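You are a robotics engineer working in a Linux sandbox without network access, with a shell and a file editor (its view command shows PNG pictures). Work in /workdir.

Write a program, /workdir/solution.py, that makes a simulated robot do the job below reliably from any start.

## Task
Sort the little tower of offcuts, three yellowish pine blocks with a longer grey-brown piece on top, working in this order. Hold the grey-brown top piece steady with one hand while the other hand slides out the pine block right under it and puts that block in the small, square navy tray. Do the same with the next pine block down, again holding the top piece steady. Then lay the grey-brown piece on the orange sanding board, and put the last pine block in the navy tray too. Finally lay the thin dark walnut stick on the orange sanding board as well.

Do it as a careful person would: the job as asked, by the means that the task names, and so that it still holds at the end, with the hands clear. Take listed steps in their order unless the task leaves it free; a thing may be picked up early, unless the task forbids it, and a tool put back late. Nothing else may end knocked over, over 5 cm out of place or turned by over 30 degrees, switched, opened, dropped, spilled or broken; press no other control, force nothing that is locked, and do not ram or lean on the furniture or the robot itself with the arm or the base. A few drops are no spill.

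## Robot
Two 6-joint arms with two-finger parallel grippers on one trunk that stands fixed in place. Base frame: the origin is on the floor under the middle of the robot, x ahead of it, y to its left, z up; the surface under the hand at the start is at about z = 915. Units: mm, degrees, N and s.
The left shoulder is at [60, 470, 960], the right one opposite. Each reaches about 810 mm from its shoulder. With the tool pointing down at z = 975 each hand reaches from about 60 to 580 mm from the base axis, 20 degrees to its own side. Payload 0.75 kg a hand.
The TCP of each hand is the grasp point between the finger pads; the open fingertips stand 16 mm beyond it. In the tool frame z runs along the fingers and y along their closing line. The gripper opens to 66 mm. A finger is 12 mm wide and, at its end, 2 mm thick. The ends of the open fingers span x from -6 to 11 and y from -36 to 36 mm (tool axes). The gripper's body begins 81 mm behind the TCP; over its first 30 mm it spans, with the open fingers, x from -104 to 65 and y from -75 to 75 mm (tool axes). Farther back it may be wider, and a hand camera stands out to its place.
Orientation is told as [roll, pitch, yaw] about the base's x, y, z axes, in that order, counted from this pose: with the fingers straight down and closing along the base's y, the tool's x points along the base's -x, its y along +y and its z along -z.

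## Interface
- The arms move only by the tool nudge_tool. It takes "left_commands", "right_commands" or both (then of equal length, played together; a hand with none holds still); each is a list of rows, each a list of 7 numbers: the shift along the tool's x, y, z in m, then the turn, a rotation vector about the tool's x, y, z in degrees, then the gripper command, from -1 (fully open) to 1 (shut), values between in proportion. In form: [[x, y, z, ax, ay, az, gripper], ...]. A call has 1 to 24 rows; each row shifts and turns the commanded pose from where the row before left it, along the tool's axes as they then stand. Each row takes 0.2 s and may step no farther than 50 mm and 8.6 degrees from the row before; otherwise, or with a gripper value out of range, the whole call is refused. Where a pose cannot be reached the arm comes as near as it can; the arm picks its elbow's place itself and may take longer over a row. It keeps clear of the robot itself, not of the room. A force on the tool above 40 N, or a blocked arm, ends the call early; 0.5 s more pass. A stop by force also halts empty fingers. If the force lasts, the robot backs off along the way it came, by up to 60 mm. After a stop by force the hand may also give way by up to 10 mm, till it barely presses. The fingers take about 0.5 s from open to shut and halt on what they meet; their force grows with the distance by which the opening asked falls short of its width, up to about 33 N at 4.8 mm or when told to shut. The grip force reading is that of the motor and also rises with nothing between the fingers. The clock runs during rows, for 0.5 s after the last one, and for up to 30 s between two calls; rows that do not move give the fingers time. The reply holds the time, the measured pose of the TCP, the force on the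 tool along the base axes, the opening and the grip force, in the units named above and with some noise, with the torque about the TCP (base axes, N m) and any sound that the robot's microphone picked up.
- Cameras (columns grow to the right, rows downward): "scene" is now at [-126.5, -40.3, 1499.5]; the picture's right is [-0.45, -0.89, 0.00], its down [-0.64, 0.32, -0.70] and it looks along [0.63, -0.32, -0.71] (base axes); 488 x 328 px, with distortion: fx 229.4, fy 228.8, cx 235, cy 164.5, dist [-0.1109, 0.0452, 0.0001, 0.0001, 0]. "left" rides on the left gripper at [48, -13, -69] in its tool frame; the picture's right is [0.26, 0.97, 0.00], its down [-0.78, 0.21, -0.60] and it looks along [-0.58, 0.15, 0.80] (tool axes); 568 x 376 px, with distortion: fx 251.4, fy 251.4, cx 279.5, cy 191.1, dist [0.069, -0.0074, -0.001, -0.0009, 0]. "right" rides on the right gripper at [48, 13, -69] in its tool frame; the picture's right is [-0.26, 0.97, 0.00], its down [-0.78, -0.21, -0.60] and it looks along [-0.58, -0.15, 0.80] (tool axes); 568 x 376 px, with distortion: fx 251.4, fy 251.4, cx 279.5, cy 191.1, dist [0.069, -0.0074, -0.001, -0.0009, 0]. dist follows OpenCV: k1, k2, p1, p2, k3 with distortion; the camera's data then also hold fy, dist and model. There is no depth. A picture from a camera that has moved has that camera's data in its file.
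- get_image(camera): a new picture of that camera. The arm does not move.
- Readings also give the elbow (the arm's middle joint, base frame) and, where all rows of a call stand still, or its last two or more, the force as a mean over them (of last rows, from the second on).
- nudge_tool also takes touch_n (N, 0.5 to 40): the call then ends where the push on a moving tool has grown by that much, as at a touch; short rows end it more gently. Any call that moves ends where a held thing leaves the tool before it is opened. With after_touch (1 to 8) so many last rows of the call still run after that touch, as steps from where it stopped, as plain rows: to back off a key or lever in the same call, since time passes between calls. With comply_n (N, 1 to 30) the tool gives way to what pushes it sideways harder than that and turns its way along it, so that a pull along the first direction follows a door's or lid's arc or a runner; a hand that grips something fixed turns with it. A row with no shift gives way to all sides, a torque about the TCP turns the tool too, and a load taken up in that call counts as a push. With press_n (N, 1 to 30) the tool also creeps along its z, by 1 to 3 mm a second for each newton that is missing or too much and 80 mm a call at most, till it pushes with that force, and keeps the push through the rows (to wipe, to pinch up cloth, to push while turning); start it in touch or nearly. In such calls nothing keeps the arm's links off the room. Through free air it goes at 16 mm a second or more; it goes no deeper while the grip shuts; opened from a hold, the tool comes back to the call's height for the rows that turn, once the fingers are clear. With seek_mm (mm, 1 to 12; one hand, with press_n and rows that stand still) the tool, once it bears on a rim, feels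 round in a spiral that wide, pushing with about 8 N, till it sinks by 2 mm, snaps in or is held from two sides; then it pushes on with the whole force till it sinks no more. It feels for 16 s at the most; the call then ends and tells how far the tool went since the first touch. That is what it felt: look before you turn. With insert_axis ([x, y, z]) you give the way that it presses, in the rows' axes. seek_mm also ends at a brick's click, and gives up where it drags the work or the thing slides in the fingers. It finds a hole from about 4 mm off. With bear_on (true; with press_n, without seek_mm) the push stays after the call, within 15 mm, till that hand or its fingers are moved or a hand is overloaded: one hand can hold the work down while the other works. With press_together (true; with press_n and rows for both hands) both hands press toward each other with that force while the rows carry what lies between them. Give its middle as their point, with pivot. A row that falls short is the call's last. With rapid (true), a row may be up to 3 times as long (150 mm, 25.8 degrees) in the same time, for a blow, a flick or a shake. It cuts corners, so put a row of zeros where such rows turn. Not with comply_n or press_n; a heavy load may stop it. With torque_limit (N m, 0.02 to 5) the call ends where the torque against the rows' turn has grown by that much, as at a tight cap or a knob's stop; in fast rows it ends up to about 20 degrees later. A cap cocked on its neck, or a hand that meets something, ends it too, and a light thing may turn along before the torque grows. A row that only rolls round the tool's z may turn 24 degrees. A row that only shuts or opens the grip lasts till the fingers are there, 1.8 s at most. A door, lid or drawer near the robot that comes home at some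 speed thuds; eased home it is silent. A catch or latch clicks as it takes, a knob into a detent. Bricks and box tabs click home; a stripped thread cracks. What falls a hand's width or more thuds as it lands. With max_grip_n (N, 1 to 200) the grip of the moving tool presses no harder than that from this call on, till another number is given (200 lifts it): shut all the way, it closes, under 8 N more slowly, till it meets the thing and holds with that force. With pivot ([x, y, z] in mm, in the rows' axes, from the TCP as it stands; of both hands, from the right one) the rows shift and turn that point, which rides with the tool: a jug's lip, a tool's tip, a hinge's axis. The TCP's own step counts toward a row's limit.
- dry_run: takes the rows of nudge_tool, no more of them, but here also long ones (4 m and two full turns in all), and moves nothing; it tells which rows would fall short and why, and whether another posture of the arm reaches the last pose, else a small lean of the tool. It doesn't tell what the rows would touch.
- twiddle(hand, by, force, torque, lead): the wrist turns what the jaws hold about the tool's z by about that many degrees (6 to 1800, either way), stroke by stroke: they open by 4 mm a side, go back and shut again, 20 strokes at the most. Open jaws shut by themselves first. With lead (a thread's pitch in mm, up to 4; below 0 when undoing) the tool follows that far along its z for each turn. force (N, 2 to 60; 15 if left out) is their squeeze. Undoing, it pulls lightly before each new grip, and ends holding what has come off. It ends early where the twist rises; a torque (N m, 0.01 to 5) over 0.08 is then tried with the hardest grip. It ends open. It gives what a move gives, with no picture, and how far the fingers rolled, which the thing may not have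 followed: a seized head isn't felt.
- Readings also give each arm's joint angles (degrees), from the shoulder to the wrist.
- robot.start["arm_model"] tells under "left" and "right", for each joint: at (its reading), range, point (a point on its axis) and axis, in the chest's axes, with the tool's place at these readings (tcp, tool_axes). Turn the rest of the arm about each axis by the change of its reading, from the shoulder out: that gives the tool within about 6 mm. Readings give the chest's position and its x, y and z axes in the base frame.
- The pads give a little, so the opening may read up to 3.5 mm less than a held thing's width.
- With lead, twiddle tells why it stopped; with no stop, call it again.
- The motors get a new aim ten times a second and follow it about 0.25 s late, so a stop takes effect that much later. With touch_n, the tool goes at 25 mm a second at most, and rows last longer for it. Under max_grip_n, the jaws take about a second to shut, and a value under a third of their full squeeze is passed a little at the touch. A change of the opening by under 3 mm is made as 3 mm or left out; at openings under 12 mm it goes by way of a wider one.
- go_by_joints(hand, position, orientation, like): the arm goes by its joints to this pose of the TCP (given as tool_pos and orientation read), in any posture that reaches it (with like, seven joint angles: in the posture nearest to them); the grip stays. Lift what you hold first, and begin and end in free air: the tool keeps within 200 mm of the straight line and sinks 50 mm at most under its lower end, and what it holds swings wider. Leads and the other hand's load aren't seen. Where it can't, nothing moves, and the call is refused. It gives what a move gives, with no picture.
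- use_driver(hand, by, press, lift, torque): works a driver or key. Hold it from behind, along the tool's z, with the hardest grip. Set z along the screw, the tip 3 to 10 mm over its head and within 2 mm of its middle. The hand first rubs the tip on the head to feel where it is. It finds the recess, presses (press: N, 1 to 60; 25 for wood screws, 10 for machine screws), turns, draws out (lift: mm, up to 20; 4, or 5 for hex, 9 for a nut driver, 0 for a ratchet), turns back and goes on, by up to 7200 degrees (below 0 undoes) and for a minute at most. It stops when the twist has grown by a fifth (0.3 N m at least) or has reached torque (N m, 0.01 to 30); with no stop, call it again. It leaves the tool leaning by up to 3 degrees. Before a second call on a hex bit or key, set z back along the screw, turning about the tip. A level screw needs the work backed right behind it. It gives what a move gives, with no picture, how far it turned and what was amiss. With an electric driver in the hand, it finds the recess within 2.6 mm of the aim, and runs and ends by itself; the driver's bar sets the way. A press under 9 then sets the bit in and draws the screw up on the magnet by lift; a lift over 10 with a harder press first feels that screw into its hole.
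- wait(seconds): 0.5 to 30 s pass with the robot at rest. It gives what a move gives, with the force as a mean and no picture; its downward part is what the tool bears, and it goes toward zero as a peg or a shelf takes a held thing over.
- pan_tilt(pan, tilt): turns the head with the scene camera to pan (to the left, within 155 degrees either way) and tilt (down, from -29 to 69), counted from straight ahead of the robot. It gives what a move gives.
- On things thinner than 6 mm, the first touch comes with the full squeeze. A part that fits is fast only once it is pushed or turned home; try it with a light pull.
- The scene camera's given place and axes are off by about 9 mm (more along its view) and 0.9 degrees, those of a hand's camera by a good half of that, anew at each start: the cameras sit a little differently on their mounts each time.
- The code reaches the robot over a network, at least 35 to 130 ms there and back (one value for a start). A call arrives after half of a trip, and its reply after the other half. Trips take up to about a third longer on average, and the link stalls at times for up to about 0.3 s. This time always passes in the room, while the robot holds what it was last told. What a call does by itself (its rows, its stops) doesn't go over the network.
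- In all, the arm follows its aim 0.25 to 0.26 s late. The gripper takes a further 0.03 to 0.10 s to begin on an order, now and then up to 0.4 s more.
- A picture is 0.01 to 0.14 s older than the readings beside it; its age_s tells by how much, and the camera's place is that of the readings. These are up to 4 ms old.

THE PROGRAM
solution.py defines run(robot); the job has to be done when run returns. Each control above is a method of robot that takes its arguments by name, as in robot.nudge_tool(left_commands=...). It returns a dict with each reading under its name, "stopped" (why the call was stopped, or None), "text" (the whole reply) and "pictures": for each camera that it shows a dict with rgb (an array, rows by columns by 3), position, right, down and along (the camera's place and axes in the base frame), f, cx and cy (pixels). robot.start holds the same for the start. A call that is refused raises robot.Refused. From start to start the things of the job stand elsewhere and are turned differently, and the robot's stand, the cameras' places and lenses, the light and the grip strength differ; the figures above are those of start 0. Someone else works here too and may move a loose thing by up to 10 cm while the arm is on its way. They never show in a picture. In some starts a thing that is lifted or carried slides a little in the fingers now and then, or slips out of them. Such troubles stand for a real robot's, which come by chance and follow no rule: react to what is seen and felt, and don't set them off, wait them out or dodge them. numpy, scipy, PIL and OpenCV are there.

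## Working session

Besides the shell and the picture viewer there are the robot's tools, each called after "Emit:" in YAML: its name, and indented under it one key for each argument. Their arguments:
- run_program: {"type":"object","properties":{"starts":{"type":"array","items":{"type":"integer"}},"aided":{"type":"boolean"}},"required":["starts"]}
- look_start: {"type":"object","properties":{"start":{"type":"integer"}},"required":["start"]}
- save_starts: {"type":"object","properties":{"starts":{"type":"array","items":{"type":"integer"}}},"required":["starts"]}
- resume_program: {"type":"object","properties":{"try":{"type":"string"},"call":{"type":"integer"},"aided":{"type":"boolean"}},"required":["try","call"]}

Start 0 reads:
time: 0.0
left_tool_pos: [300.1, 469.9, 1158.4]
left_orientation: [0.1, 0.3, 0.1]
left_contact_force: [0.5, -0.2, -0.7]
left_torque: [0.02, 0.0, 0.03]
left_width: 66.1
left_finger_force: 0.0
left_joint angles: [0.1, -19.3, 0.0, 90.8, -0.1, 108.9, 0.1]
left_elbow: [17.1, 470.0, 1263.0]
right_tool_pos: [272.6, -226.5, 1157.5]
right_orientation: [-0.3, 0.3, 0.0]
right_contact_force: [0.2, 0.4, -0.4]
right_torque: [0.01, 0.0, -0.01]
right_width: 66.1
right_finger_force: 0.2
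right_joint angles: [48.8, -3.8, 0.0, 75.5, 0.1, 108.7, 48.8]
right_elbow: [86.2, -440.0, 1263.1]
chest position: [0.1, -0.0, 960.2]
chest axes: [[1.0, 0.0, 0.0], [0.0, 1.0, 0.0], [0.0, 0.0, 1.0]]
head pan, tilt: [-26.6, 45.3]
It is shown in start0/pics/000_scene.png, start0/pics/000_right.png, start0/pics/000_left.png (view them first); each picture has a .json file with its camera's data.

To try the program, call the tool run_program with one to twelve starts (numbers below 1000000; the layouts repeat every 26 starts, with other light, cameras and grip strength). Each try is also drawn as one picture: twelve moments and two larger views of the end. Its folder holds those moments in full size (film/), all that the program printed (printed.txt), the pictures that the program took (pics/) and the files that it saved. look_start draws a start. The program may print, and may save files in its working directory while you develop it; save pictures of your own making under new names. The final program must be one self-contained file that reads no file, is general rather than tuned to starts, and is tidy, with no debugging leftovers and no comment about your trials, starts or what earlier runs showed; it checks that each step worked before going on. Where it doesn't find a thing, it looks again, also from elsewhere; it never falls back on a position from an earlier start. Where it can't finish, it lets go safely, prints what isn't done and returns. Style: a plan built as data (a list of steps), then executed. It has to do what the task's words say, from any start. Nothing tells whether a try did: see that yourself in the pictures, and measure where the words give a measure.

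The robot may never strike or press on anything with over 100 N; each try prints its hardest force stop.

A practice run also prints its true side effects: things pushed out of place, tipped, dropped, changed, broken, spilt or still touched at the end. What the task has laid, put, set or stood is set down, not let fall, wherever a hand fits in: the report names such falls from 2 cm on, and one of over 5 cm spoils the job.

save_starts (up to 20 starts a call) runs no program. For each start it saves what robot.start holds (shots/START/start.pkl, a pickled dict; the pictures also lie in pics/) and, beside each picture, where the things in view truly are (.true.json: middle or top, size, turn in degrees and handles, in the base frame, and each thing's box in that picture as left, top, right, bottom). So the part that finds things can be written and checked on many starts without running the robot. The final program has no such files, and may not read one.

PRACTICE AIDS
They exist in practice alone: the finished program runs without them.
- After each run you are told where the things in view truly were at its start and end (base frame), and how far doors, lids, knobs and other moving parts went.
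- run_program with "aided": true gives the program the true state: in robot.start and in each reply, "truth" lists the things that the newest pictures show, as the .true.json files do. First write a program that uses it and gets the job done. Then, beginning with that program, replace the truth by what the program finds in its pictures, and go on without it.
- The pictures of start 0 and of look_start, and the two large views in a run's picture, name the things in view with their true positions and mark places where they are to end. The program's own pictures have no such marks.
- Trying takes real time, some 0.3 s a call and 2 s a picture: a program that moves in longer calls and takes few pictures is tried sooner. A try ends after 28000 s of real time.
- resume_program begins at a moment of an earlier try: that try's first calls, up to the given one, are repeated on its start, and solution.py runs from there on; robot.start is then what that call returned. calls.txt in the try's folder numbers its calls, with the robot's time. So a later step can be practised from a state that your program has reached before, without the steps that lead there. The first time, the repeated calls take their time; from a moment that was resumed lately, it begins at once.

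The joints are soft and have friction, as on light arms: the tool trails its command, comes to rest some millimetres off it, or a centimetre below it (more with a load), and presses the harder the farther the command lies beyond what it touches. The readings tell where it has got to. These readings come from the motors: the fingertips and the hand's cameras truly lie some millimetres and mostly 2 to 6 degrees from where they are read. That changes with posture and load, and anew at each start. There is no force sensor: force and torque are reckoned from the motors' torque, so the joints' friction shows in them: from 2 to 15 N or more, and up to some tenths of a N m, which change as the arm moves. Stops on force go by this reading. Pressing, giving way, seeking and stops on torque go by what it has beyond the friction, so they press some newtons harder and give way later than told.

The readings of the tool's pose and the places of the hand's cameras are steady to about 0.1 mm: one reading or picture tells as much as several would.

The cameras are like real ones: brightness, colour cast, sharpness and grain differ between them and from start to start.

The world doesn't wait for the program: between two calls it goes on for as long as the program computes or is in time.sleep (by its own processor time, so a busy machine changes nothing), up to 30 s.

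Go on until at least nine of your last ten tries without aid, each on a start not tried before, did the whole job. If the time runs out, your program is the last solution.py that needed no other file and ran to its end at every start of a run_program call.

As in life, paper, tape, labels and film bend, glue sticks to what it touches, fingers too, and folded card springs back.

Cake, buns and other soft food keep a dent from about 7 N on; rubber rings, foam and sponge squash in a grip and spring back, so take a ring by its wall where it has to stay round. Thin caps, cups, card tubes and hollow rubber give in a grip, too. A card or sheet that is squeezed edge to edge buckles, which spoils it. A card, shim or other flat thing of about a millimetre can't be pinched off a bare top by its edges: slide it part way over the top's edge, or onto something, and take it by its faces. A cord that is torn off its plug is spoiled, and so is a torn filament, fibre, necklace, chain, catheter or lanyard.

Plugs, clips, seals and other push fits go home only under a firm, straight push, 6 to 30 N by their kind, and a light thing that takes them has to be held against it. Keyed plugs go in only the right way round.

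```bash
cd /workdir; ls -laR . | head -50; cat start0/pics/*.json; nproc; python3 -c "import cv2, scipy, numpy, sys; print(cv2.__version__, scipy.__version__, numpy.__version__, sys.version)"; pip list 2>/dev/null
```

```text
.:
total 16
drwxr-xr-x  4 agent agent 4096 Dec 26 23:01 .
drwxr-xr-x 22 root  root  4096 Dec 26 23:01 ..
drwxr-xr-x  2 agent agent 4096 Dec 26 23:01 pics
drwxr-xr-x  3 agent agent 4096 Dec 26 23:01 start0

./pics:
total 8
drwxr-xr-x 2 agent agent 4096 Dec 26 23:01 .
drwxr-xr-x 4 agent agent 4096 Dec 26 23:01 ..

./start0:
total 12
drwxr-xr-x 3 agent agent 4096 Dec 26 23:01 .
drwxr-xr-x 4 agent agent 4096 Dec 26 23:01 ..
drwxr-xr-x 2 agent agent 4096 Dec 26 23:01 pics

./start0/pics:
total 804
drwxr-xr-x 2 agent agent   4096 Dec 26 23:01 .
drwxr-xr-x 3 agent agent   4096 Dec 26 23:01 ..
-rw-r--r-- 1 agent agent    274 Jan  1  1970 000_left.json
-rw-r--r-- 1 agent agent 270459 Jan  1  1970 000_left.png
-rw-r--r-- 1 agent agent    277 Jan  1  1970 000_right.json
-rw-r--r-- 1 agent agent 314714 Jan  1  1970 000_right.png
-rw-r--r-- 1 agent agent    276 Jan  1  1970 000_scene.json
-rw-r--r-- 1 agent agent 212539 Jan  1  1970 000_scene.png
{"position": [253.3, 456.8, 1227.6], "right": [-0.2573, 0.9663, 0.0031], "down": [0.7792, 0.2056, 0.5921], "along": [0.5716, 0.1547, -0.8058], "f": 251.4, "cx": 279.5, "cy": 191.1, "fy": 251.4, "dist": [0.069, -0.0074, -0.001, -0.0009, 0], "model": "radial", "age_s": 0.049}{"position": [227.5, -212.0, 1226.6], "right": [0.2564, 0.9665, -0.0075], "down": [0.7796, -0.2022, 0.5928], "along": [0.5714, -0.1578, -0.8053], "f": 251.4, "cx": 279.5, "cy": 191.1, "fy": 251.4, "dist": [0.069, -0.0074, -0.001, -0.0009, 0], "model": "radial", "age_s": 0.048}{"position": [-126.5, -40.3, 1499.5], "right": [-0.4484, -0.8938, 0.0], "down":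 [-0.6353, 0.3187, -0.7035], "along": [0.6288, -0.3154, -0.7107], "f": 229.4, "cx": 235.0, "cy": 164.5, "fy": 228.8, "dist": [-0.1109, 0.0452, 0.0001, 0.0001, 0], "model": "radial", "age_s": 0.043}2
4.12.0 1.16.1 2.3.5 3.13.15 (main, Aug  5 2026, 12:25:43) [GCC 15.3.0]
```

View /workdir/start0/pics/000_scene.png

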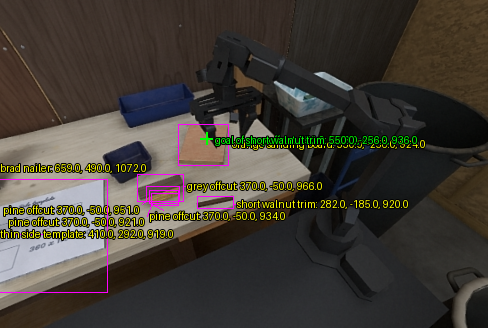

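View /workdir/start0/pics/000_right.png

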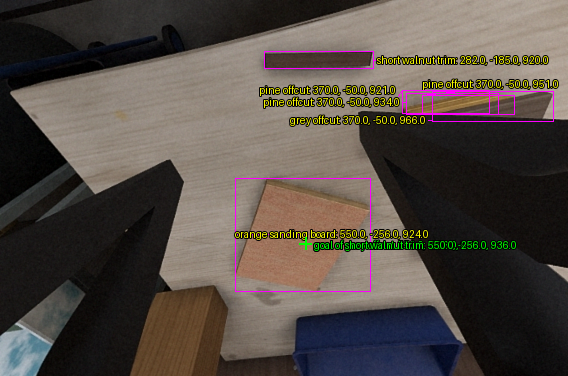

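View /workdir/start0/pics/000_left.png

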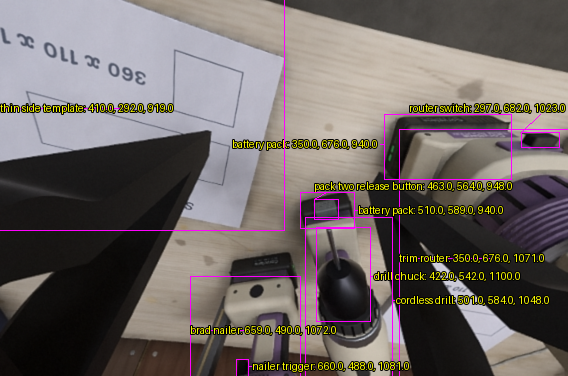

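Emit:
save_starts:
  starts: [0,1,2,3,4,5,6,7,8,9,10,11,12,13,14,15,16,17,18,19]

```text
shots/0: start.pkl, pics/000_scene.true.json, pics/000_right.true.json, pics/000_left.true.json
shots/1: start.pkl, pics/000_scene.true.json, pics/000_right.true.json, pics/000_left.true.json
shots/2: start.pkl, pics/000_scene.true.json, pics/000_right.true.json, pics/000_left.true.json
shots/3: start.pkl, pics/000_scene.true.json, pics/000_right.true.json, pics/000_left.true.json
shots/4: start.pkl, pics/000_scene.true.json, pics/000_right.true.json, pics/000_left.true.json
shots/5: start.pkl, pics/000_scene.true.json, pics/000_right.true.json, pics/000_left.true.json
shots/6: start.pkl, pics/000_scene.true.json, pics/000_right.true.json, pics/000_left.true.json
shots/7: start.pkl, pics/000_scene.true.json, pics/000_right.true.json, pics/000_left.true.json
shots/8: start.pkl, pics/000_scene.true.json, pics/000_right.true.json, pics/000_left.true.json
shots/9: start.pkl, pics/000_scene.true.json, pics/000_right.true.json, pics/000_left.true.json
shots/10: start.pkl, pics/000_scene.true.json, pics/000_right.true.json, pics/000_left.true.json
shots/11: start.pkl, pics/000_scene.true.json, pics/000_right.true.json, pics/000_left.true.json
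shots/12: start.pkl, pics/000_scene.true.json, pics/000_right.true.json, pics/000_left.true.json
shots/13: start.pkl, pics/000_scene.true.json, pics/000_right.true.json, pics/000_left.true.json
shots/14: start.pkl, pics/000_scene.true.json, pics/000_right.true.json, pics/000_left.true.json
shots/15: start.pkl, pics/000_scene.true.json, pics/000_right.true.json, pics/000_left.true.json
shots/16: start.pkl, pics/000_scene.true.json, pics/000_right.true.json, pics/000_left.true.json
shots/17: start.pkl, pics/000_scene.true.json, pics/000_right.true.json, pics/000_left.true.json
shots/18: start.pkl, pics/000_scene.true.json, pics/000_right.true.json, pics/000_left.true.json
shots/19: start.pkl, pics/000_scene.true.json, pics/000_right.true.json, pics/000_left.true.json
```

Emit:
save_starts:
  starts: [20,21,22,23,24,25,26,27,28,29,30,31,32,33,34,35,36,37,38,39]

```text
shots/20: start.pkl, pics/000_scene.true.json, pics/000_right.true.json, pics/000_left.true.json
shots/21: start.pkl, pics/000_scene.true.json, pics/000_right.true.json, pics/000_left.true.json
shots/22: start.pkl, pics/000_scene.true.json, pics/000_right.true.json, pics/000_left.true.json
shots/23: start.pkl, pics/000_scene.true.json, pics/000_right.true.json, pics/000_left.true.json
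shots/24: start.pkl, pics/000_scene.true.json, pics/000_right.true.json, pics/000_left.true.json
shots/25: start.pkl, pics/000_scene.true.json, pics/000_right.true.json, pics/000_left.true.json
shots/26: start.pkl, pics/000_scene.true.json, pics/000_right.true.json, pics/000_left.true.json
shots/27: start.pkl, pics/000_scene.true.json, pics/000_right.true.json, pics/000_left.true.json
shots/28: start.pkl, pics/000_scene.true.json, pics/000_right.true.json, pics/000_left.true.json
shots/29: start.pkl, pics/000_scene.true.json, pics/000_right.true.json, pics/000_left.true.json
shots/30: start.pkl, pics/000_scene.true.json, pics/000_right.true.json, pics/000_left.true.json
shots/31: start.pkl, pics/000_scene.true.json, pics/000_right.true.json, pics/000_left.true.json
shots/32: start.pkl, pics/000_scene.true.json, pics/000_right.true.json, pics/000_left.true.json
shots/33: start.pkl, pics/000_scene.true.json, pics/000_right.true.json, pics/000_left.true.json
shots/34: start.pkl, pics/000_scene.true.json, pics/000_right.true.json, pics/000_left.true.json
shots/35: start.pkl, pics/000_scene.true.json, pics/000_right.true.json, pics/000_left.true.json
shots/36: start.pkl, pics/000_scene.true.json, pics/000_right.true.json, pics/000_left.true.json
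shots/37: start.pkl, pics/000_scene.true.json, pics/000_right.true.json, pics/000_left.true.json
shots/38: start.pkl, pics/000_scene.true.json, pics/000_right.true.json, pics/000_left.true.json
shots/39: start.pkl, pics/000_scene.true.json, pics/000_right.true.json, pics/000_left.true.json
```

```bash
cd /workdir; ls shots/0 shots/0/pics; cat shots/0/pics/000_scene.true.json; echo; python3 -c "
import pickle
d=pickle.load(open('shots/0/start.pkl','rb'))
for k,v in d.items():
    if k=='pictures':
        for c,p in v.items():
            print(c,{a:(b if a!='rgb' else b.shape) for a,b in p.items()})
    else: print(k,':',v)
"
```

```text
shots/0:
pics
start.pkl

shots/0/pics:
000_left.json
000_left.png
000_left.true.json
000_right.json
000_right.png
000_right.true.json
000_scene.json
000_scene.png
000_scene.true.json
{"time_s": 0.0, "things": [{"name": "grey offcut", "centre": [370.0, -50.0, 966.0], "size": [130.0, 40.0, 12.0], "yaw": -90.0, "tilt": 0, "foot_top_z": [960.0, 972.0], "box": [137, 174, 183, 201]}, {"name": "pine offcut", "centre": [370.0, -50.0, 951.0], "size": [100.0, 30.0, 18.0], "yaw": -90.0, "tilt": 0, "foot_top_z": [942.0, 960.0], "box": [146, 186, 179, 201]}, {"name": "pine offcut", "centre": [370.0, -50.0, 934.0], "size": [85.0, 30.0, 15.0], "yaw": -90.0, "tilt": 0, "foot_top_z": [927.0, 942.0], "box": [149, 190, 178, 203]}, {"name": "orange sanding board", "centre": [550.0, -256.0, 924.0], "size": [160.0, 215.0, 18.0], "yaw": -119.0, "tilt": 0, "foot_top_z": [915.0, 933.0], "box": [178, 124, 228, 165]}, {"name": "pine offcut", "centre": [370.0, -50.0, 921.0], "size": [85.0, 30.0, 12.0], "yaw": -90.0, "tilt": 0, "foot_top_z": [915.0, 927.0], "box": [151, 193, 178, 205]}, {"name": "short walnut trim", "centre": [282.0, -185.0, 920.0], "size": [110.0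, 12.0, 10.0], "yaw": 79.0, "tilt": 0, "foot_top_z": [915.0, 925.0], "box": [197, 196, 233, 208]}, {"name": "drill chuck", "centre": [422.0, 542.0, 1100.0], "moves": "turns", "axis": [-0.88, -0.47, 0.0], "pivot": [422.0, 542.0, 1100.0], "now": 0.0, "shut_open": [0.0, 360.0]}, {"name": "trim router", "centre": [350.0, 676.0, 1071.0], "size": [112.0, 93.0, 211.0], "yaw": -78.0, "tilt": 180, "foot_top_z": [965.0, 1176.0]}, {"name": "router switch", "centre": [297.0, 682.0, 1023.0], "handles": [[295.0, 681.0, 1023.0]], "moves": "slides", "axis": [0.21, -0.98, 0.0], "now": 0.0, "shut_open": [0.0, 12.0]}, {"name": "cordless drill", "centre": [501.0, 584.0, 1048.0], "size": [140.0, 68.0, 166.0], "yaw": 28.0, "tilt": 180, "foot_top_z": [965.0, 1131.0]}, {"name": "pack two release button", "centre": [463.0, 564.0, 948.0], "handles": [[456.0, 560.0, 948.0]], "moves": "slides", "axis": [0.88, 0.47, 0.0], "now": -0.0, "shut_open": [0.0, 4.0]}, {"name": "battery pack", "centre": [350.0, 676.0, 940.0], "size": [112.0, 74.0, 50.0], "yaw": -78.0, "tilt": 180, "foot_top_z": [915.0, 965.0]}, {"name": "thin side template", "centre": [410.0, 292.0, 919.0], "size": [330.0, 260.0, 9.0], "yaw": -94.0, "tilt": 0, "foot_top_z": [915.0, 924.0], "box": [-23, 179, 107, 292]}, {"name": "battery pack", "centre": [510.0, 589.0, 940.0], "size": [112.0, 74.0, 50.0], "yaw": 28.0, "tilt": 180, "foot_top_z": [915.0, 965.0]}, {"name": "brad nailer", "centre": [659.0, 490.0, 1072.0], "size": [174.0, 78.0, 213.0], "yaw": 115.0, "tilt": 180, "foot_top_z": [965.0, 1179.0], "box": [-19, 156, -8, 183]}, {"name": "nailer trigger", "centre": [660.0, 488.0, 1081.0], "handles": [[663.0, 481.0, 1081.0]], "moves": "slides", "axis": [-0.42, 0.91, 0.0], "now": -0.0, "shut_open": [0.0, 7.0]}]}
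stopped : None
text : time: 0.0
left_tool_pos: [300.1, 469.9, 1158.4]
left_orientation: [0.1, 0.3, 0.1]
left_contact_force: [0.5, -0.2, -0.7]
left_torque: [0.02, 0.0, 0.03]
left_width: 66.1
left_finger_force: 0.0
left_joint angles: [0.1, -19.3, 0.0, 90.8, -0.1, 108.9, 0.1]
left_elbow: [17.1, 470.0, 1263.0]
right_tool_pos: [272.6, -226.5, 1157.5]
right_orientation: [-0.3, 0.3, 0.0]
right_contact_force: [0.2, 0.4, -0.4]
right_torque: [0.01, 0.0, -0.01]
right_width: 66.1
right_finger_force: 0.2
right_joint angles: [48.8, -3.8, 0.0, 75.5, 0.1, 108.7, 48.8]
right_elbow: [86.2, -440.0, 1263.1]
chest position: [0.1, -0.0, 960.2]
chest axes: [[1.0, 0.0, 0.0], [0.0, 1.0, 0.0], [0.0, 0.0, 1.0]]
head pan, tilt: [-26.6, 45.3]
time : 0.0
left_tool_pos : [300.1, 469.9, 1158.4]
left_orientation : [0.1, 0.3, 0.1]
left_contact_force : [0.5, -0.2, -0.7]
left_torque : [0.02, 0.0, 0.03]
left_width : 66.1
left_finger_force : 0.0
left_joint angles : [0.1, -19.3, 0.0, 90.8, -0.1, 108.9, 0.1]
left_elbow : [17.1, 470.0, 1263.0]
right_tool_pos : [272.6, -226.5, 1157.5]
right_orientation : [-0.3, 0.3, 0.0]
right_contact_force : [0.2, 0.4, -0.4]
right_torque : [0.01, 0.0, -0.01]
right_width : 66.1
right_finger_force : 0.2
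right_joint angles : [48.8, -3.8, 0.0, 75.5, 0.1, 108.7, 48.8]
right_elbow : [86.2, -440.0, 1263.1]
chest position : [0.1, -0.0, 960.2]
chest axes : [[1.0, 0.0, 0.0], [0.0, 1.0, 0.0], [0.0, 0.0, 1.0]]
head pan, tilt : [-26.6, 45.3]
scene {'position': array([-126.5,  -40.3, 1499.5]), 'right': array([-0.4484, -0.8938,  0.    ]), 'down': array([-0.6353,  0.3187, -0.7035]), 'along': array([ 0.6288, -0.3154, -0.7107]), 'f': 229.4, 'cx': 235.0, 'cy': 164.5, 'fy': 228.8, 'dist': array([-1.109e-01,  4.520e-02,  1.000e-04,  1.000e-04,  0.000e+00]), 'model': 'radial', 'age_s': 0.043, 'rgb': (328, 488, 3)}
right {'position': array([ 227.5, -212. , 1226.6]), 'right': array([ 0.2564,  0.9665, -0.0075]), 'down': array([ 0.7796, -0.2022,  0.5928]), 'along': array([ 0.5714, -0.1578, -0.8053]), 'f': 251.4, 'cx': 279.5, 'cy': 191.1, 'fy': 251.4, 'dist': array([ 0.069 , -0.0074, -0.001 , -0.0009,  0.    ]), 'model': 'radial', 'age_s': 0.048, 'rgb': (376, 568, 3)}
left {'position': array([ 253.3,  456.8, 1227.6]), 'right': array([-0.2573,  0.9663,  0.0031]), 'down': array([0.7792, 0.2056, 0.5921]), 'along': array([ 0.5716,  0.1547, -0.8058]), 'f': 251.4, 'cx': 279.5, 'cy': 191.1, 'fy': 251.4, 'dist': array([ 0.069 , -0.0074, -0.001 , -0.0009,  0.    ]), 'model': 'radial', 'age_s': 0.049, 'rgb': (376, 568, 3)}
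arm_model : {'left': {'at': [0.12, -19.33, 0.0, 90.81, -0.12, 108.86, 0.15], 'range': [[-175.0, 175.0], [-104.0, 70.0], [0.0, 0.0], [2.0, 178.0], [-175.0, 175.0], [-105.0, 126.0], [-175.0, 175.0]], 'point': [[60.0, 470.0, -48.1], [60.0, 470.0, 0.0], [60.0, 470.0, 0.0], [16.9, 470.1, 302.8], [206.5, 469.7, 366.3], [301.4, 469.5, 398.1], [300.7, 469.7, 293.3]], 'axis': [[0.0, 0.0, -1.0], [0.0021, 1.0, 0.0], [0.0, 0.0, 0.0], [0.0021, 1.0, 0.0], [-0.9482, 0.002, -0.3176], [0.0015, 1.0, 0.002], [0.006, -0.002, 1.0]], 'slides': [False, False, False, False, False, False, False], 'tcp': [300.3, 469.9, 198.3], 'tool_axes': [[-1.0, -0.0019, 0.0052], [-0.0019, 1.0, 0.002], [-0.0052, 0.002, -1.0]]}, 'right': {'at': [48.83, -3.75, 0.0, 75.52, 0.07, 108.72, 48.81], 'range': [[-175.0, 175.0], [-104.0, 70.0], [0.0, 0.0], [2.0, 178.0], [-175.0, 175.0], [-105.0, 126.0], [-175.0, 175.0]], 'point': [[60.0, -470.0, -48.0], [60.0, -470.0, 0.0], [60.0, -470.0, 0.0], [86.2, -440.0, 303.3], [211.3, -297.1, 365.8], [273.8, -225.6, 397.1], [273.1, -226.2, 292.4]], 'axis': [[0.0, 0.0, 1.0], [-0.7527, 0.6584, 0.0], [0.0, 0.0, 0.0], [-0.7527, 0.6584, 0.0], [0.6253, 0.7149, 0.3129], [-0.753, 0.6581, 0.0012], [-0.0064, -0.0056, -1.0]], 'slides': [False, False, False, False, False, False, False], 'tcp': [272.6, -226.7, 197.4], 'tool_axes': [[-1.0, 0.0002, 0.0056], [0.0001, 1.0, -0.0056], [-0.0056, -0.0056, -1.0]]}}
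```

```bash
cd /workdir; python3 -c "
import json,pickle
for s in range(40):
    t=json.load(open(f'shots/{s}/pics/000_scene.true.json'))['things']
    d=pickle.load(open(f'shots/{s}/start.pkl','rb'))
    print('---',s,d['left_tool_pos'],d['right_tool_pos'],d['head pan, tilt'],d['scene']['position'], d['chest position'])
    for x in t:
        if any(k in x['name'] for k in ['offcut','board','walnut','tray']):
            print('   ',x['name'],x['centre'],x['size'],x['yaw'],x.get('foot_top_z'))
    if s<26: print('     others:',[(x['name'],x['centre']) for x in t if not any(k in x['name'] for k in ['offcut','board','walnut','tray','chuck','switch','button','trigger','battery'])])
" > /tmp/o.txt; head -230 /tmp/o.txt
```

```text
Traceback (most recent call last):
  File "<string>", line 6, in <module>
    print('---',s,d['left_tool_pos'],d['right_tool_pos'],d['head pan, tilt'],d['scene']['position'], d['chest position'])
                                                                             ~^^^^^^^^^
KeyError: 'scene'
```

```bash
cd /workdir; mkdir -p v; python3 -c "
import pickle,cv2,numpy as np
for k in range(3):
    ims=[]
    for s in range(k*9,k*9+9):
        d=pickle.load(open(f'shots/{s}/start.pkl','rb'))
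        im=d['scene']['rgb'][:,:,::-1].copy()
        im=cv2.resize(im,(610,410),interpolation=cv2.INTER_CUBIC)
        cv2.putText(im,str(s),(5,20),0,0.7,(0,255,0),2)
        ims.append(im)
    cv2.imwrite(f'v/scene{k}.png',np.vstack([np.hstack(ims[i*3:i*3+3]) for i in range(3)]))
"
```

```text
Traceback (most recent call last):
  File "<string>", line 7, in <module>
    im=d['scene']['rgb'][:,:,::-1].copy()
       ~^^^^^^^^^
KeyError: 'scene'
```

```bash
cd /workdir; python3 -c "
import json,pickle
for s in range(40):
    t=json.load(open(f'shots/{s}/pics/000_scene.true.json'))['things']
    d=pickle.load(open(f'shots/{s}/start.pkl','rb'))
    print('---',s,d['left_tool_pos'],d['right_tool_pos'],d['head pan, tilt'],d['pictures']['scene']['position'], d['chest position'])
    for x in t:
        if any(k in x['name'] for k in ['offcut','board','walnut','tray']):
            print('   ',x['name'],x['centre'],x['size'],x['yaw'],x.get('foot_top_z'))
    if s<26: print('     others:',[(x['name'],x['centre']) for x in t if not any(k in x['name'] for k in ['offcut','board','walnut','tray','chuck','switch','button','trigger','battery'])])
" > /tmp/o.txt; head -225 /tmp/o.txt
```

```text
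--- 0 [300.1, 469.9, 1158.4] [272.6, -226.5, 1157.5] [-26.6, 45.3] [-126.5  -40.3 1499.5] [0.1, -0.0, 960.2]
    grey offcut [370.0, -50.0, 966.0] [130.0, 40.0, 12.0] -90.0 [960.0, 972.0]
    pine offcut [370.0, -50.0, 951.0] [100.0, 30.0, 18.0] -90.0 [942.0, 960.0]
    pine offcut [370.0, -50.0, 934.0] [85.0, 30.0, 15.0] -90.0 [927.0, 942.0]
    orange sanding board [550.0, -256.0, 924.0] [160.0, 215.0, 18.0] -119.0 [915.0, 933.0]
    pine offcut [370.0, -50.0, 921.0] [85.0, 30.0, 12.0] -90.0 [915.0, 927.0]
    short walnut trim [282.0, -185.0, 920.0] [110.0, 12.0, 10.0] 79.0 [915.0, 925.0]
     others: [('trim router', [350.0, 676.0, 1071.0]), ('cordless drill', [501.0, 584.0, 1048.0]), ('thin side template', [410.0, 292.0, 919.0]), ('brad nailer', [659.0, 490.0, 1072.0])]
--- 1 [280.6, 74.5, 1155.1] [259.7, -129.6, 1156.5] [-16.3, 52.2] [-127.6  -23.2 1489.1] [0.0, -0.0, 959.9]
    grey offcut [370.0, 50.0, 966.0] [130.0, 40.0, 12.0] -90.0 [960.0, 972.0]
    pine offcut [370.0, 50.0, 951.0] [100.0, 30.0, 18.0] -90.0 [942.0, 960.0]Traceback (most recent call last):
  File "<string>", line 9, in <module>
    print('   ',x['name'],x['centre'],x['size'],x['yaw'],x.get('foot_top_z'))
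                          ~^^^^^^^^^^
KeyError: 'centre'
```

```bash
cd /workdir; mkdir -p v; python3 -c "
import pickle,cv2,numpy as np
for k in range(3):
    ims=[]
    for s in range(k*9,k*9+9):
        d=pickle.load(open(f'shots/{s}/start.pkl','rb'))
        im=d['pictures']['scene']['rgb'][:,:,::-1].copy()
        im=cv2.resize(im,(610,410),interpolation=cv2.INTER_CUBIC)
        cv2.putText(im,str(s),(5,20),0,0.7,(0,255,0),2)
        ims.append(im)
    cv2.imwrite(f'v/scene{k}.png',np.vstack([np.hstack(ims[i*3:i*3+3]) for i in range(3)]))
"
```

```text
(no output)
```

```bash
cd /workdir; python3 -c "
import json,pickle
for s in range(40):
    t=json.load(open(f'shots/{s}/pics/000_scene.true.json'))['things']
    d=pickle.load(open(f'shots/{s}/start.pkl','rb'))
    print('---',s,d['left_tool_pos'],d['right_tool_pos'],d['head pan, tilt'],d['pictures']['scene']['position'])
    for x in t:
        if any(k in x['name'] for k in ['offcut','board','walnut','tray']):
            print('   ',x['name'],x.get('centre'),x.get('size'),x.get('yaw'),'' if 'centre' in x else x)
    if s<26: print('     others:',[(x['name'],x.get('centre')) for x in t if not any(k in x['name'] for k in ['offcut','board','walnut','tray','chuck','switch','button','trigger','battery'])])
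" > /tmp/o.txt; head -215 /tmp/o.txt
```

```text
--- 0 [300.1, 469.9, 1158.4] [272.6, -226.5, 1157.5] [-26.6, 45.3] [-126.5  -40.3 1499.5]
    grey offcut [370.0, -50.0, 966.0] [130.0, 40.0, 12.0] -90.0 
    pine offcut [370.0, -50.0, 951.0] [100.0, 30.0, 18.0] -90.0 
    pine offcut [370.0, -50.0, 934.0] [85.0, 30.0, 15.0] -90.0 
    orange sanding board [550.0, -256.0, 924.0] [160.0, 215.0, 18.0] -119.0 
    pine offcut [370.0, -50.0, 921.0] [85.0, 30.0, 12.0] -90.0 
    short walnut trim [282.0, -185.0, 920.0] [110.0, 12.0, 10.0] 79.0 
     others: [('trim router', [350.0, 676.0, 1071.0]), ('cordless drill', [501.0, 584.0, 1048.0]), ('thin side template', [410.0, 292.0, 919.0]), ('brad nailer', [659.0, 490.0, 1072.0])]
--- 1 [280.6, 74.5, 1155.1] [259.7, -129.6, 1156.5] [-16.3, 52.2] [-127.6  -23.2 1489.1]
    grey offcut [370.0, 50.0, 966.0] [130.0, 40.0, 12.0] -90.0 
    pine offcut [370.0, 50.0, 951.0] [100.0, 30.0, 18.0] -90.0 
    small navy tray None [106.0, 96.0] -167.0 {'name': 'small navy tray', 'top': [518.0, 129.0, 918.0], 'size': [106.0, 96.0], 'yaw': -167.0}
    pine offcut [370.0, 50.0, 934.0] [85.0, 30.0, 15.0] -90.0 
    orange sanding board [557.0, -156.0, 924.0] [160.0, 215.0, 18.0] -14.0 
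    pine offcut [370.0, 50.0, 921.0] [85.0, 30.0, 12.0] -90.0 
    short walnut trim [394.0, -275.0, 920.0] [110.0, 12.0, 10.0] 43.0 
    small navy tray [518.0, 129.0, 942.0] [130.0, 120.0, 55.0] -167.0 
     others: [('thin side template', [410.0, 392.0, 919.0])]
--- 2 [300.3, 470.2, 1157.8] [297.8, -191.9, 1157.0] [-4.9, 44.3] [-116.3   -7.7 1501.1]
    grey offcut [420.0, 0.0, 966.0] [130.0, 40.0, 12.0] -90.0 
    pine offcut [420.0, 0.0, 951.0] [100.0, 30.0, 18.0] -90.0 
    small navy tray None [106.0, 96.0] 1.0 {'name': 'small navy tray', 'top': [579.0, 60.0, 918.0], 'size': [106.0, 96.0], 'yaw': 1.0}
    pine offcut [420.0, 0.0, 934.0] [85.0, 30.0, 15.0] -90.0 
    orange sanding board [670.0, -190.0, 924.0] [160.0, 215.0, 18.0] -20.0 
    pine offcut [420.0, 0.0, 921.0] [85.0, 30.0, 12.0] -90.0 
    short walnut trim [453.0, -205.0, 920.0] [110.0, 12.0, 10.0] -78.0 
     others: [('trim router', [400.0, 726.0, 1071.0]), ('thin side template', [460.0, 342.0, 919.0]), ('cordless drill', [551.0, 634.0, 1048.0]), ('brad nailer', [709.0, 539.0, 1072.0])]
--- 3 [300.4, 470.1, 1157.9] [309.3, -173.5, 1156.2] [0.2, 37.7] [-1.103e+02  4.000e-01  1.512e+03]
    grey offcut [420.0, 0.0, 966.0] [130.0, 40.0, 12.0] -90.0 
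    pine offcut [420.0, 0.0, 951.0] [100.0, 30.0, 18.0] -90.0 
    pine offcut [420.0, 0.0, 934.0] [85.0, 30.0, 15.0] -90.0 
    orange sanding board [651.0, -159.0, 924.0] [160.0, 215.0, 18.0] 38.0 
    pine offcut [420.0, 0.0, 921.0] [85.0, 30.0, 12.0] -90.0 
    short walnut trim [459.0, -321.0, 920.0] [110.0, 12.0, 10.0] -44.0 
     others: [('trim router', [400.0, 726.0, 1071.0]), ('thin side template', [460.0, 342.0, 919.0]), ('cordless drill', [551.0, 634.0, 1048.0]), ('brad nailer', [709.0, 540.0, 1072.0])]
--- 4 [300.5, 470.5, 1158.4] [286.3, -209.2, 1157.2] [1.6, 53.0] [-125.3    2.4 1487.9]
    grey offcut [370.0, -50.0, 966.0] [130.0, 40.0, 12.0] -90.0 
    pine offcut [370.0, -50.0, 951.0] [100.0, 30.0, 18.0] -90.0 
    small navy tray None [106.0, 96.0] 89.0 {'name': 'small navy tray', 'top': [494.0, 33.0, 918.0], 'size': [106.0, 96.0], 'yaw': 89.0}
    pine offcut [370.0, -50.0, 934.0] [85.0, 30.0, 15.0] -90.0 
    orange sanding board [538.0, -190.0, 924.0] [160.0, 215.0, 18.0] -27.0 
    pine offcut [370.0, -50.0, 921.0] [85.0, 30.0, 12.0] -90.0 
    short walnut trim [338.0, -289.0, 920.0] [110.0, 12.0, 10.0] -140.0 
     others: [('trim router', [350.0, 676.0, 1071.0]), ('cordless drill', [501.0, 584.0, 1048.0]), ('thin side template', [410.0, 292.0, 919.0]), ('brad nailer', [659.0, 490.0, 1072.0])]
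--- 5 [300.6, 469.7, 1157.9] [288.1, -206.8, 1157.2] [2.2, 32.8] [-107.1    3.8 1520.3]
    grey offcut [420.0, 0.0, 966.0] [130.0, 40.0, 12.0] -90.0 
    pine offcut [420.0, 0.0, 951.0] [100.0, 30.0, 18.0] -90.0 
    small navy tray None [106.0, 96.0] -153.0 {'name': 'small navy tray', 'top': [664.0, 67.0, 918.0], 'size': [106.0, 96.0], 'yaw': -153.0}
    pine offcut [420.0, 0.0, 934.0] [85.0, 30.0, 15.0] -90.0 
    orange sanding board [582.0, -161.0, 924.0] [160.0, 215.0, 18.0] 15.0 
    pine offcut [420.0, 0.0, 921.0] [85.0, 30.0, 12.0] -90.0 
    short walnut trim [425.0, -346.0, 920.0] [110.0, 12.0, 10.0] 166.0 
     others: [('router bit', [399.0, 732.0, 1152.0]), ('trim router', [400.0, 726.0, 1071.0]), ('thin side template', [460.0, 342.0, 919.0]), ('cordless drill', [551.0, 634.0, 1048.0])]
--- 6 [300.7, 470.1, 1158.6] [315.1, -275.9, 1157.8] [-17.5, 47.2] [-122.9  -26.6 1496.6]
    grey offcut [370.0, -50.0, 966.0] [130.0, 40.0, 12.0] -90.0 
    pine offcut [370.0, -50.0, 951.0] [100.0, 30.0, 18.0] -90.0 
    small navy tray None [106.0, 96.0] -180.0 {'name': 'small navy tray', 'top': [469.0, 32.0, 918.0], 'size': [106.0, 96.0], 'yaw': -180.0}
    pine offcut [370.0, -50.0, 934.0] [85.0, 30.0, 15.0] -90.0 
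    orange sanding board [517.0, -211.0, 924.0] [160.0, 215.0, 18.0] 163.0 
    pine offcut [370.0, -50.0, 921.0] [85.0, 30.0, 12.0] -90.0 
    short walnut trim [348.0, -318.0, 920.0] [110.0, 12.0, 10.0] 104.0 
     others: [('trim router', [350.0, 676.0, 1071.0]), ('cordless drill', [501.0, 584.0, 1048.0]), ('thin side template', [410.0, 292.0, 919.0])]
--- 7 [310.4, 171.7, 1156.9] [263.4, -121.6, 1156.0] [-3.0, 35.4] [-108.8   -5.2 1515.8]
    grey offcut [420.0, 100.0, 966.0] [130.0, 40.0, 12.0] -90.0 
    pine offcut [420.0, 100.0, 951.0] [100.0, 30.0, 18.0] -90.0 
    small navy tray None [106.0, 96.0] -165.0 {'name': 'small navy tray', 'top': [593.0, 174.0, 918.0], 'size': [106.0, 96.0], 'yaw': -165.0}
    pine offcut [420.0, 100.0, 934.0] [85.0, 30.0, 15.0] -90.0 
    orange sanding board [623.0, -55.0, 924.0] [160.0, 215.0, 18.0] 90.0 
    pine offcut [420.0, 100.0, 921.0] [85.0, 30.0, 12.0] -90.0 
    short walnut trim [357.0, -180.0, 920.0] [110.0, 12.0, 10.0] 130.0 
    small navy tray [593.0, 174.0, 942.0] [130.0, 120.0, 55.0] -165.0 
     others: [('thin side template', [460.0, 442.0, 919.0])]
--- 8 [274.7, 94.2, 1156.1] [306.3, -178.4, 1156.9] [0.8, 36.9] [-1.0980e+02  1.4000e+00  1.5133e+03]
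    grey offcut [420.0, 0.0, 966.0] [130.0, 40.0, 12.0] -90.0 
    pine offcut [420.0, 0.0, 951.0] [100.0, 30.0, 18.0] -90.0 
    small navy tray None [106.0, 96.0] -1.0 {'name': 'small navy tray', 'top': [582.0, 37.0, 918.0], 'size': [106.0, 96.0], 'yaw': -1.0}
    pine offcut [420.0, 0.0, 934.0] [85.0, 30.0, 15.0] -90.0 
    orange sanding board [694.0, -203.0, 924.0] [160.0, 215.0, 18.0] 81.0 
    pine offcut [420.0, 0.0, 921.0] [85.0, 30.0, 12.0] -90.0 
    short walnut trim [333.0, -225.0, 920.0] [110.0, 12.0, 10.0] -81.0 
    small navy tray [582.0, 37.0, 942.0] [130.0, 120.0, 55.0] -1.0 
     others: [('thin side template', [460.0, 342.0, 919.0])]
--- 9 [300.3, 470.2, 1158.1] [268.5, -231.9, 1157.9] [-21.3, 44.0] [-122.   -33.3 1501.6]
    grey offcut [370.0, -50.0, 966.0] [130.0, 40.0, 12.0] -90.0 
    pine offcut [370.0, -50.0, 951.0] [100.0, 30.0, 18.0] -90.0 
    small navy tray None [106.0, 96.0] 175.0 {'name': 'small navy tray', 'top': [549.0, -43.0, 918.0], 'size': [106.0, 96.0], 'yaw': 175.0}
    pine offcut [370.0, -50.0, 934.0] [85.0, 30.0, 15.0] -90.0 
    orange sanding board [603.0, -256.0, 924.0] [160.0, 215.0, 18.0] 146.0 
    pine offcut [370.0, -50.0, 921.0] [85.0, 30.0, 12.0] -90.0 
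    short walnut trim [392.0, -277.0, 920.0] [110.0, 12.0, 10.0] -103.0 
     others: [('trim router', [350.0, 676.0, 1071.0]), ('cordless drill', [501.0, 584.0, 1048.0]), ('thin side template', [410.0, 292.0, 919.0]), ('brad nailer', [659.0, 490.0, 1072.0])]
--- 10 [300.3, 470.0, 1158.1] [286.3, -208.7, 1157.3] [-13.8, 37.1] [-112.7  -23.1 1512.9]
    grey offcut [370.0, -50.0, 966.0] [130.0, 40.0, 12.0] -90.0 
    pine offcut [370.0, -50.0, 951.0] [100.0, 30.0, 18.0] -90.0 
    small navy tray None [106.0, 96.0] 102.0 {'name': 'small navy tray', 'top': [519.0, 25.0, 918.0], 'size': [106.0, 96.0], 'yaw': 102.0}
    pine offcut [370.0, -50.0, 934.0] [85.0, 30.0, 15.0] -90.0 
    orange sanding board [509.0, -239.0, 924.0] [160.0, 215.0, 18.0] -127.0 
    pine offcut [370.0, -50.0, 921.0] [85.0, 30.0, 12.0] -90.0 
    short walnut trim [293.0, -373.0, 920.0] [110.0, 12.0, 10.0] 152.0 
     others: [('trim router', [350.0, 676.0, 1071.0]), ('cordless drill', [501.0, 584.0, 1048.0]), ('thin side template', [410.0, 292.0, 919.0]), ('brad nailer', [659.0, 490.0, 1072.0])]
--- 11 [300.2, 469.7, 1158.2] [308.6, -175.4, 1156.3] [-3.2, 34.9] [-108.5   -5.6 1516.6]
    grey offcut [370.0, -50.0, 966.0] [130.0, 40.0, 12.0] -90.0 
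    pine offcut [370.0, -50.0, 951.0] [100.0, 30.0, 18.0] -90.0 
    small navy tray None [106.0, 96.0] -102.0 {'name': 'small navy tray', 'top': [532.0, 20.0, 918.0], 'size': [106.0, 96.0], 'yaw': -102.0}
    pine offcut [370.0, -50.0, 934.0] [85.0, 30.0, 15.0] -90.0 
    orange sanding board [601.0, -202.0, 924.0] [160.0, 215.0, 18.0] -72.0 
    pine offcut [370.0, -50.0, 921.0] [85.0, 30.0, 12.0] -90.0 
    short walnut trim [374.0, -148.0, 920.0] [110.0, 12.0, 10.0] -173.0 
     others: [('router bit', [349.0, 682.0, 1152.0]), ('trim router', [350.0, 676.0, 1071.0]), ('cordless drill', [501.0, 584.0, 1048.0]), ('thin side template', [410.0, 292.0, 919.0])]
--- 12 [300.7, 470.3, 1158.2] [276.2, -221.4, 1157.3] [-13.6, 39.0] [-114.1  -22.5 1509.8]
    grey offcut [370.0, 0.0, 966.0] [130.0, 40.0, 12.0] -90.0 
    pine offcut [370.0, 0.0, 951.0] [100.0, 30.0, 18.0] -90.0 
    small navy tray None [106.0, 96.0] 74.0 {'name': 'small navy tray', 'top': [536.0, -12.0, 918.0], 'size': [106.0, 96.0], 'yaw': 74.0}
    pine offcut [370.0, 0.0, 934.0] [85.0, 30.0, 15.0] -90.0 
    orange sanding board [586.0, -224.0, 924.0] [160.0, 215.0, 18.0] -8.0 
    pine offcut [370.0, 0.0, 921.0] [85.0, 30.0, 12.0] -90.0 
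    short walnut trim [399.0, -329.0, 920.0] [110.0, 12.0, 10.0] -168.0 
     others: [('cordless drill', [501.0, 634.0, 1048.0]), ('trim router', [350.0, 726.0, 1071.0]), ('thin side template', [410.0, 342.0, 919.0]), ('brad nailer', [659.0, 540.0, 1072.0])]
--- 13 [273.0, 99.3, 1156.8] [299.1, -190.4, 1156.7] [9.9, 46.9] [-119.8   15.2 1497. ]
    grey offcut [370.0, 0.0, 966.0] [130.0, 40.0, 12.0] -90.0 
    pine offcut [370.0, 0.0, 951.0] [100.0, 30.0, 18.0] -90.0 
    small navy tray None [106.0, 96.0] 167.0 {'name': 'small navy tray', 'top': [542.0, 53.0, 918.0], 'size': [106.0, 96.0], 'yaw': 167.0}
    pine offcut [370.0, 0.0, 934.0] [85.0, 30.0, 15.0] -90.0 
    orange sanding board [617.0, -154.0, 924.0] [160.0, 215.0, 18.0] 106.0 
    pine offcut [370.0, 0.0, 921.0] [85.0, 30.0, 12.0] -90.0 
    short walnut trim [353.0, -126.0, 920.0] [110.0, 12.0, 10.0] 82.0 
    small navy tray [542.0, 53.0, 942.0] [130.0, 120.0, 55.0] 167.0 
     others: [('thin side template', [410.0, 342.0, 919.0])]
--- 14 [300.4, 470.0, 1157.6] [299.7, -190.4, 1156.6] [-10.7, 46.0] [-119.1  -16.6 1498.5]
    grey offcut [370.0, -50.0, 966.0] [130.0, 40.0, 12.0] -90.0 
    pine offcut [370.0, -50.0, 951.0] [100.0, 30.0, 18.0] -90.0 
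    pine offcut [370.0, -50.0, 934.0] [85.0, 30.0, 15.0] -90.0 
    orange sanding board [514.0, -188.0, 924.0] [160.0, 215.0, 18.0] 5.0 
    pine offcut [370.0, -50.0, 921.0] [85.0, 30.0, 12.0] -90.0 
    short walnut trim [317.0, -309.0, 920.0] [110.0, 12.0, 10.0] -165.0 
     others: [('trim router', [350.0, 676.0, 1071.0]), ('cordless drill', [501.0, 584.0, 1048.0]), ('thin side template', [410.0, 292.0, 919.0]), ('brad nailer', [659.0, 489.0, 1072.0])]
--- 15 [300.0, 470.2, 1158.2] [278.5, -218.5, 1157.2] [-7.2, 41.1] [-113.8  -11.9 1506.4]
    grey offcut [370.0, -50.0, 966.0] [130.0, 40.0, 12.0] -90.0 
    pine offcut [370.0, -50.0, 951.0] [100.0, 30.0, 18.0] -90.0 
    small navy tray None [106.0, 96.0] 90.0 {'name': 'small navy tray', 'top': [538.0, 28.0, 918.0], 'size': [106.0, 96.0], 'yaw': 90.0}
    pine offcut [370.0, -50.0, 934.0] [85.0, 30.0, 15.0] -90.0 
    orange sanding board [553.0, -282.0, 924.0] [160.0, 215.0, 18.0] 39.0 
    pine offcut [370.0, -50.0, 921.0] [85.0, 30.0, 12.0] -90.0 
    short walnut trim [385.0, -341.0, 920.0] [110.0, 12.0, 10.0] 106.0 
     others: [('trim router', [350.0, 676.0, 1071.0]), ('cordless drill', [501.0, 584.0, 1048.0]), ('thin side template', [410.0, 292.0, 919.0]), ('brad nailer', [659.0, 489.0, 1072.0])]
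--- 16 [300.6, 469.7, 1158.1] [296.8, -193.1, 1157.3] [-7.9, 51.4] [-121.3  -11.8 1486.8]
    grey offcut [420.0, 0.0, 966.0] [130.0, 40.0, 12.0] -90.0 
    pine offcut [420.0, 0.0, 951.0] [100.0, 30.0, 18.0] -90.0 
    pine offcut [420.0, 0.0, 934.0] [85.0, 30.0, 15.0] -90.0 
    orange sanding board [682.0, -188.0, 924.0] [160.0, 215.0, 18.0] 162.0 
    pine offcut [420.0, 0.0, 921.0] [85.0, 30.0, 12.0] -90.0 
    short walnut trim [499.0, -241.0, 920.0] [110.0, 12.0, 10.0] 172.0 
     others: [('router bit', [399.0, 732.0, 1152.0]), ('trim router', [400.0, 726.0, 1071.0]), ('thin side template', [460.0, 342.0, 919.0]), ('cordless drill', [551.0, 634.0, 1048.0]), ('brad nailer', [709.0, 540.0, 1072.0])]
--- 17 [265.1, 118.9, 1156.8] [272.6, -99.9, 1155.8] [-2.5, 35.5] [-108.9   -4.2 1515.7]
    grey offcut [420.0, 100.0, 966.0] [130.0, 40.0, 12.0] -90.0 
    pine offcut [420.0, 100.0, 951.0] [100.0, 30.0, 18.0] -90.0 
    pine offcut [420.0, 100.0, 934.0] [85.0, 30.0, 15.0] -90.0 
    orange sanding board [655.0, -100.0, 924.0] [160.0, 215.0, 18.0] 74.0 
    pine offcut [420.0, 100.0, 921.0] [85.0, 30.0, 12.0] -90.0 
    short walnut trim [426.0, -15.0, 920.0] [110.0, 12.0, 10.0] 20.0 
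    small navy tray [599.0, 170.0, 942.0] [130.0, 120.0, 55.0] 90.0 
     others: [('thin side template', [460.0, 442.0, 919.0])]
--- 18 [261.0, 127.7, 1156.4] [262.9, -122.8, 1156.5] [-4.2, 36.1] [-109.5   -7.1 1514.6]
    grey offcut [420.0, 100.0, 966.0] [130.0, 40.0, 12.0] -90.0 
    pine offcut [420.0, 100.0, 951.0] [100.0, 30.0, 18.0] -90.0 
    pine offcut [420.0, 100.0, 934.0] [85.0, 30.0, 15.0] -90.0 
    orange sanding board [587.0, -123.0, 924.0] [160.0, 215.0, 18.0] -170.0 
    pine offcut [420.0, 100.0, 921.0] [85.0, 30.0, 12.0] -90.0 
    short walnut trim [376.0, -157.0, 920.0] [110.0, 12.0, 10.0] 131.0 
    small navy tray [614.0, 143.0, 942.0] [130.0, 120.0, 55.0] 71.0 
     others: [('thin side template', [460.0, 442.0, 919.0])]
--- 19 [274.2, 96.4, 1156.1] [266.4, -114.2, 1156.1] [-9.5, 53.2] [-126.5  -13.4 1487.7]
    grey offcut [370.0, 50.0, 966.0] [130.0, 40.0, 12.0] -90.0 
    pine offcut [370.0, 50.0, 951.0] [100.0, 30.0, 18.0] -90.0 
    small navy tray None [106.0, 96.0] 2.0 {'name': 'small navy tray', 'top': [545.0, 120.0, 918.0], 'size': [106.0, 96.0], 'yaw': 2.0}
    pine offcut [370.0, 50.0, 934.0] [85.0, 30.0, 15.0] -90.0 
    orange sanding board [631.0, -90.0, 924.0] [160.0, 215.0, 18.0] 121.0 
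    pine offcut [370.0, 50.0, 921.0] [85.0, 30.0, 12.0] -90.0 
    short walnut trim [275.0, -187.0, 920.0] [110.0, 12.0, 10.0] -71.0 
    small navy tray [545.0, 120.0, 942.0] [130.0, 120.0, 55.0] 2.0 
     others: [('thin side template', [410.0, 392.0, 919.0])]
--- 20 [279.4, 78.3, 1156.4] [302.2, -183.9, 1156.4] [-20.0, 43.9] [-121.1  -31.2 1501.8]
    grey offcut [370.0, 50.0, 966.0] [130.0, 40.0, 12.0] -90.0 
    pine offcut [370.0, 50.0, 951.0] [100.0, 30.0, 18.0] -90.0 
    pine offcut [370.0, 50.0, 934.0] [85.0, 30.0, 15.0] -90.0 
    orange sanding board [535.0, -155.0, 924.0] [160.0, 215.0, 18.0] 141.0 
    pine offcut [370.0, 50.0, 921.0] [85.0, 30.0, 12.0] -90.0 
    short walnut trim [287.0, -200.0, 920.0] [110.0, 12.0, 10.0] 90.0 
    small navy tray [619.0, 84.0, 942.0] [130.0, 120.0, 55.0] -101.0 
     others: [('thin side template', [410.0, 392.0, 919.0]), ('timber block', [690.0, -400.0, 1065.0])]
--- 21 [300.0, 470.4, 1158.3] [269.3, -230.7, 1158.0] [-27.4, 42.1] [-124.4  -42.8 1504.6]
    grey offcut [370.0, -50.0, 966.0] [130.0, 40.0, 12.0] -90.0 
    pine offcut [370.0, -50.0, 951.0] [100.0, 30.0, 18.0] -90.0 
    pine offcut [370.0, -50.0, 934.0] [85.0, 30.0, 15.0] -90.0 
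    orange sanding board [576.0, -206.0, 924.0] [160.0, 215.0, 18.0] -170.0 
    pine offcut [370.0, -50.0, 921.0] [85.0, 30.0, 12.0] -90.0 
    short walnut trim [334.0, -384.0, 920.0] [110.0, 12.0, 10.0] -168.0 
     others: [('trim router', [350.0, 676.0, 1071.0]), ('cordless drill', [501.0, 584.0, 1048.0]), ('thin side template', [410.0, 292.0, 919.0]), ('brad nailer', [659.0, 490.0, 1072.0])]
--- 22 [274.2, 94.6, 1156.2] [257.3, -132.6, 1156.8] [-10.2, 39.4] [-113.2  -16.8 1509.1]
    grey offcut [420.0, 0.0, 966.0] [130.0, 40.0, 12.0] -90.0 
    pine offcut [420.0, 0.0, 951.0] [100.0, 30.0, 18.0] -90.0 
    small navy tray None [106.0, 96.0] -82.0 {'name': 'small navy tray', 'top': [525.0, 83.0, 918.0], 'size': [106.0, 96.0], 'yaw': -82.0}
    pine offcut [420.0, 0.0, 934.0] [85.0, 30.0, 15.0] -90.0 
    orange sanding board [608.0, -211.0, 924.0] [160.0, 215.0, 18.0] 87.0 
    pine offcut [420.0, 0.0, 921.0] [85.0, 30.0, 12.0] -90.0 
    short walnut trim [369.0, -151.0, 920.0] [110.0, 12.0, 10.0] 153.0 
    small navy tray [525.0, 83.0, 942.0] [130.0, 120.0, 55.0] -82.0 
     others: [('thin side template', [460.0, 342.0, 919.0])]
--- 23 [300.3, 470.2, 1158.3] [271.6, -227.9, 1158.2] [-18.7, 40.8] [-117.8  -30.2 1506.8]
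    grey offcut [370.0, -50.0, 966.0] [130.0, 40.0, 12.0] -90.0 
    pine offcut [370.0, -50.0, 951.0] [100.0, 30.0, 18.0] -90.0 
    pine offcut [370.0, -50.0, 934.0] [85.0, 30.0, 15.0] -90.0 
    orange sanding board [629.0, -188.0, 924.0] [160.0, 215.0, 18.0] -106.0 
    pine offcut [370.0, -50.0, 921.0] [85.0, 30.0, 12.0] -90.0 
    short walnut trim [299.0, -194.0, 920.0] [110.0, 12.0, 10.0] 144.0 
```

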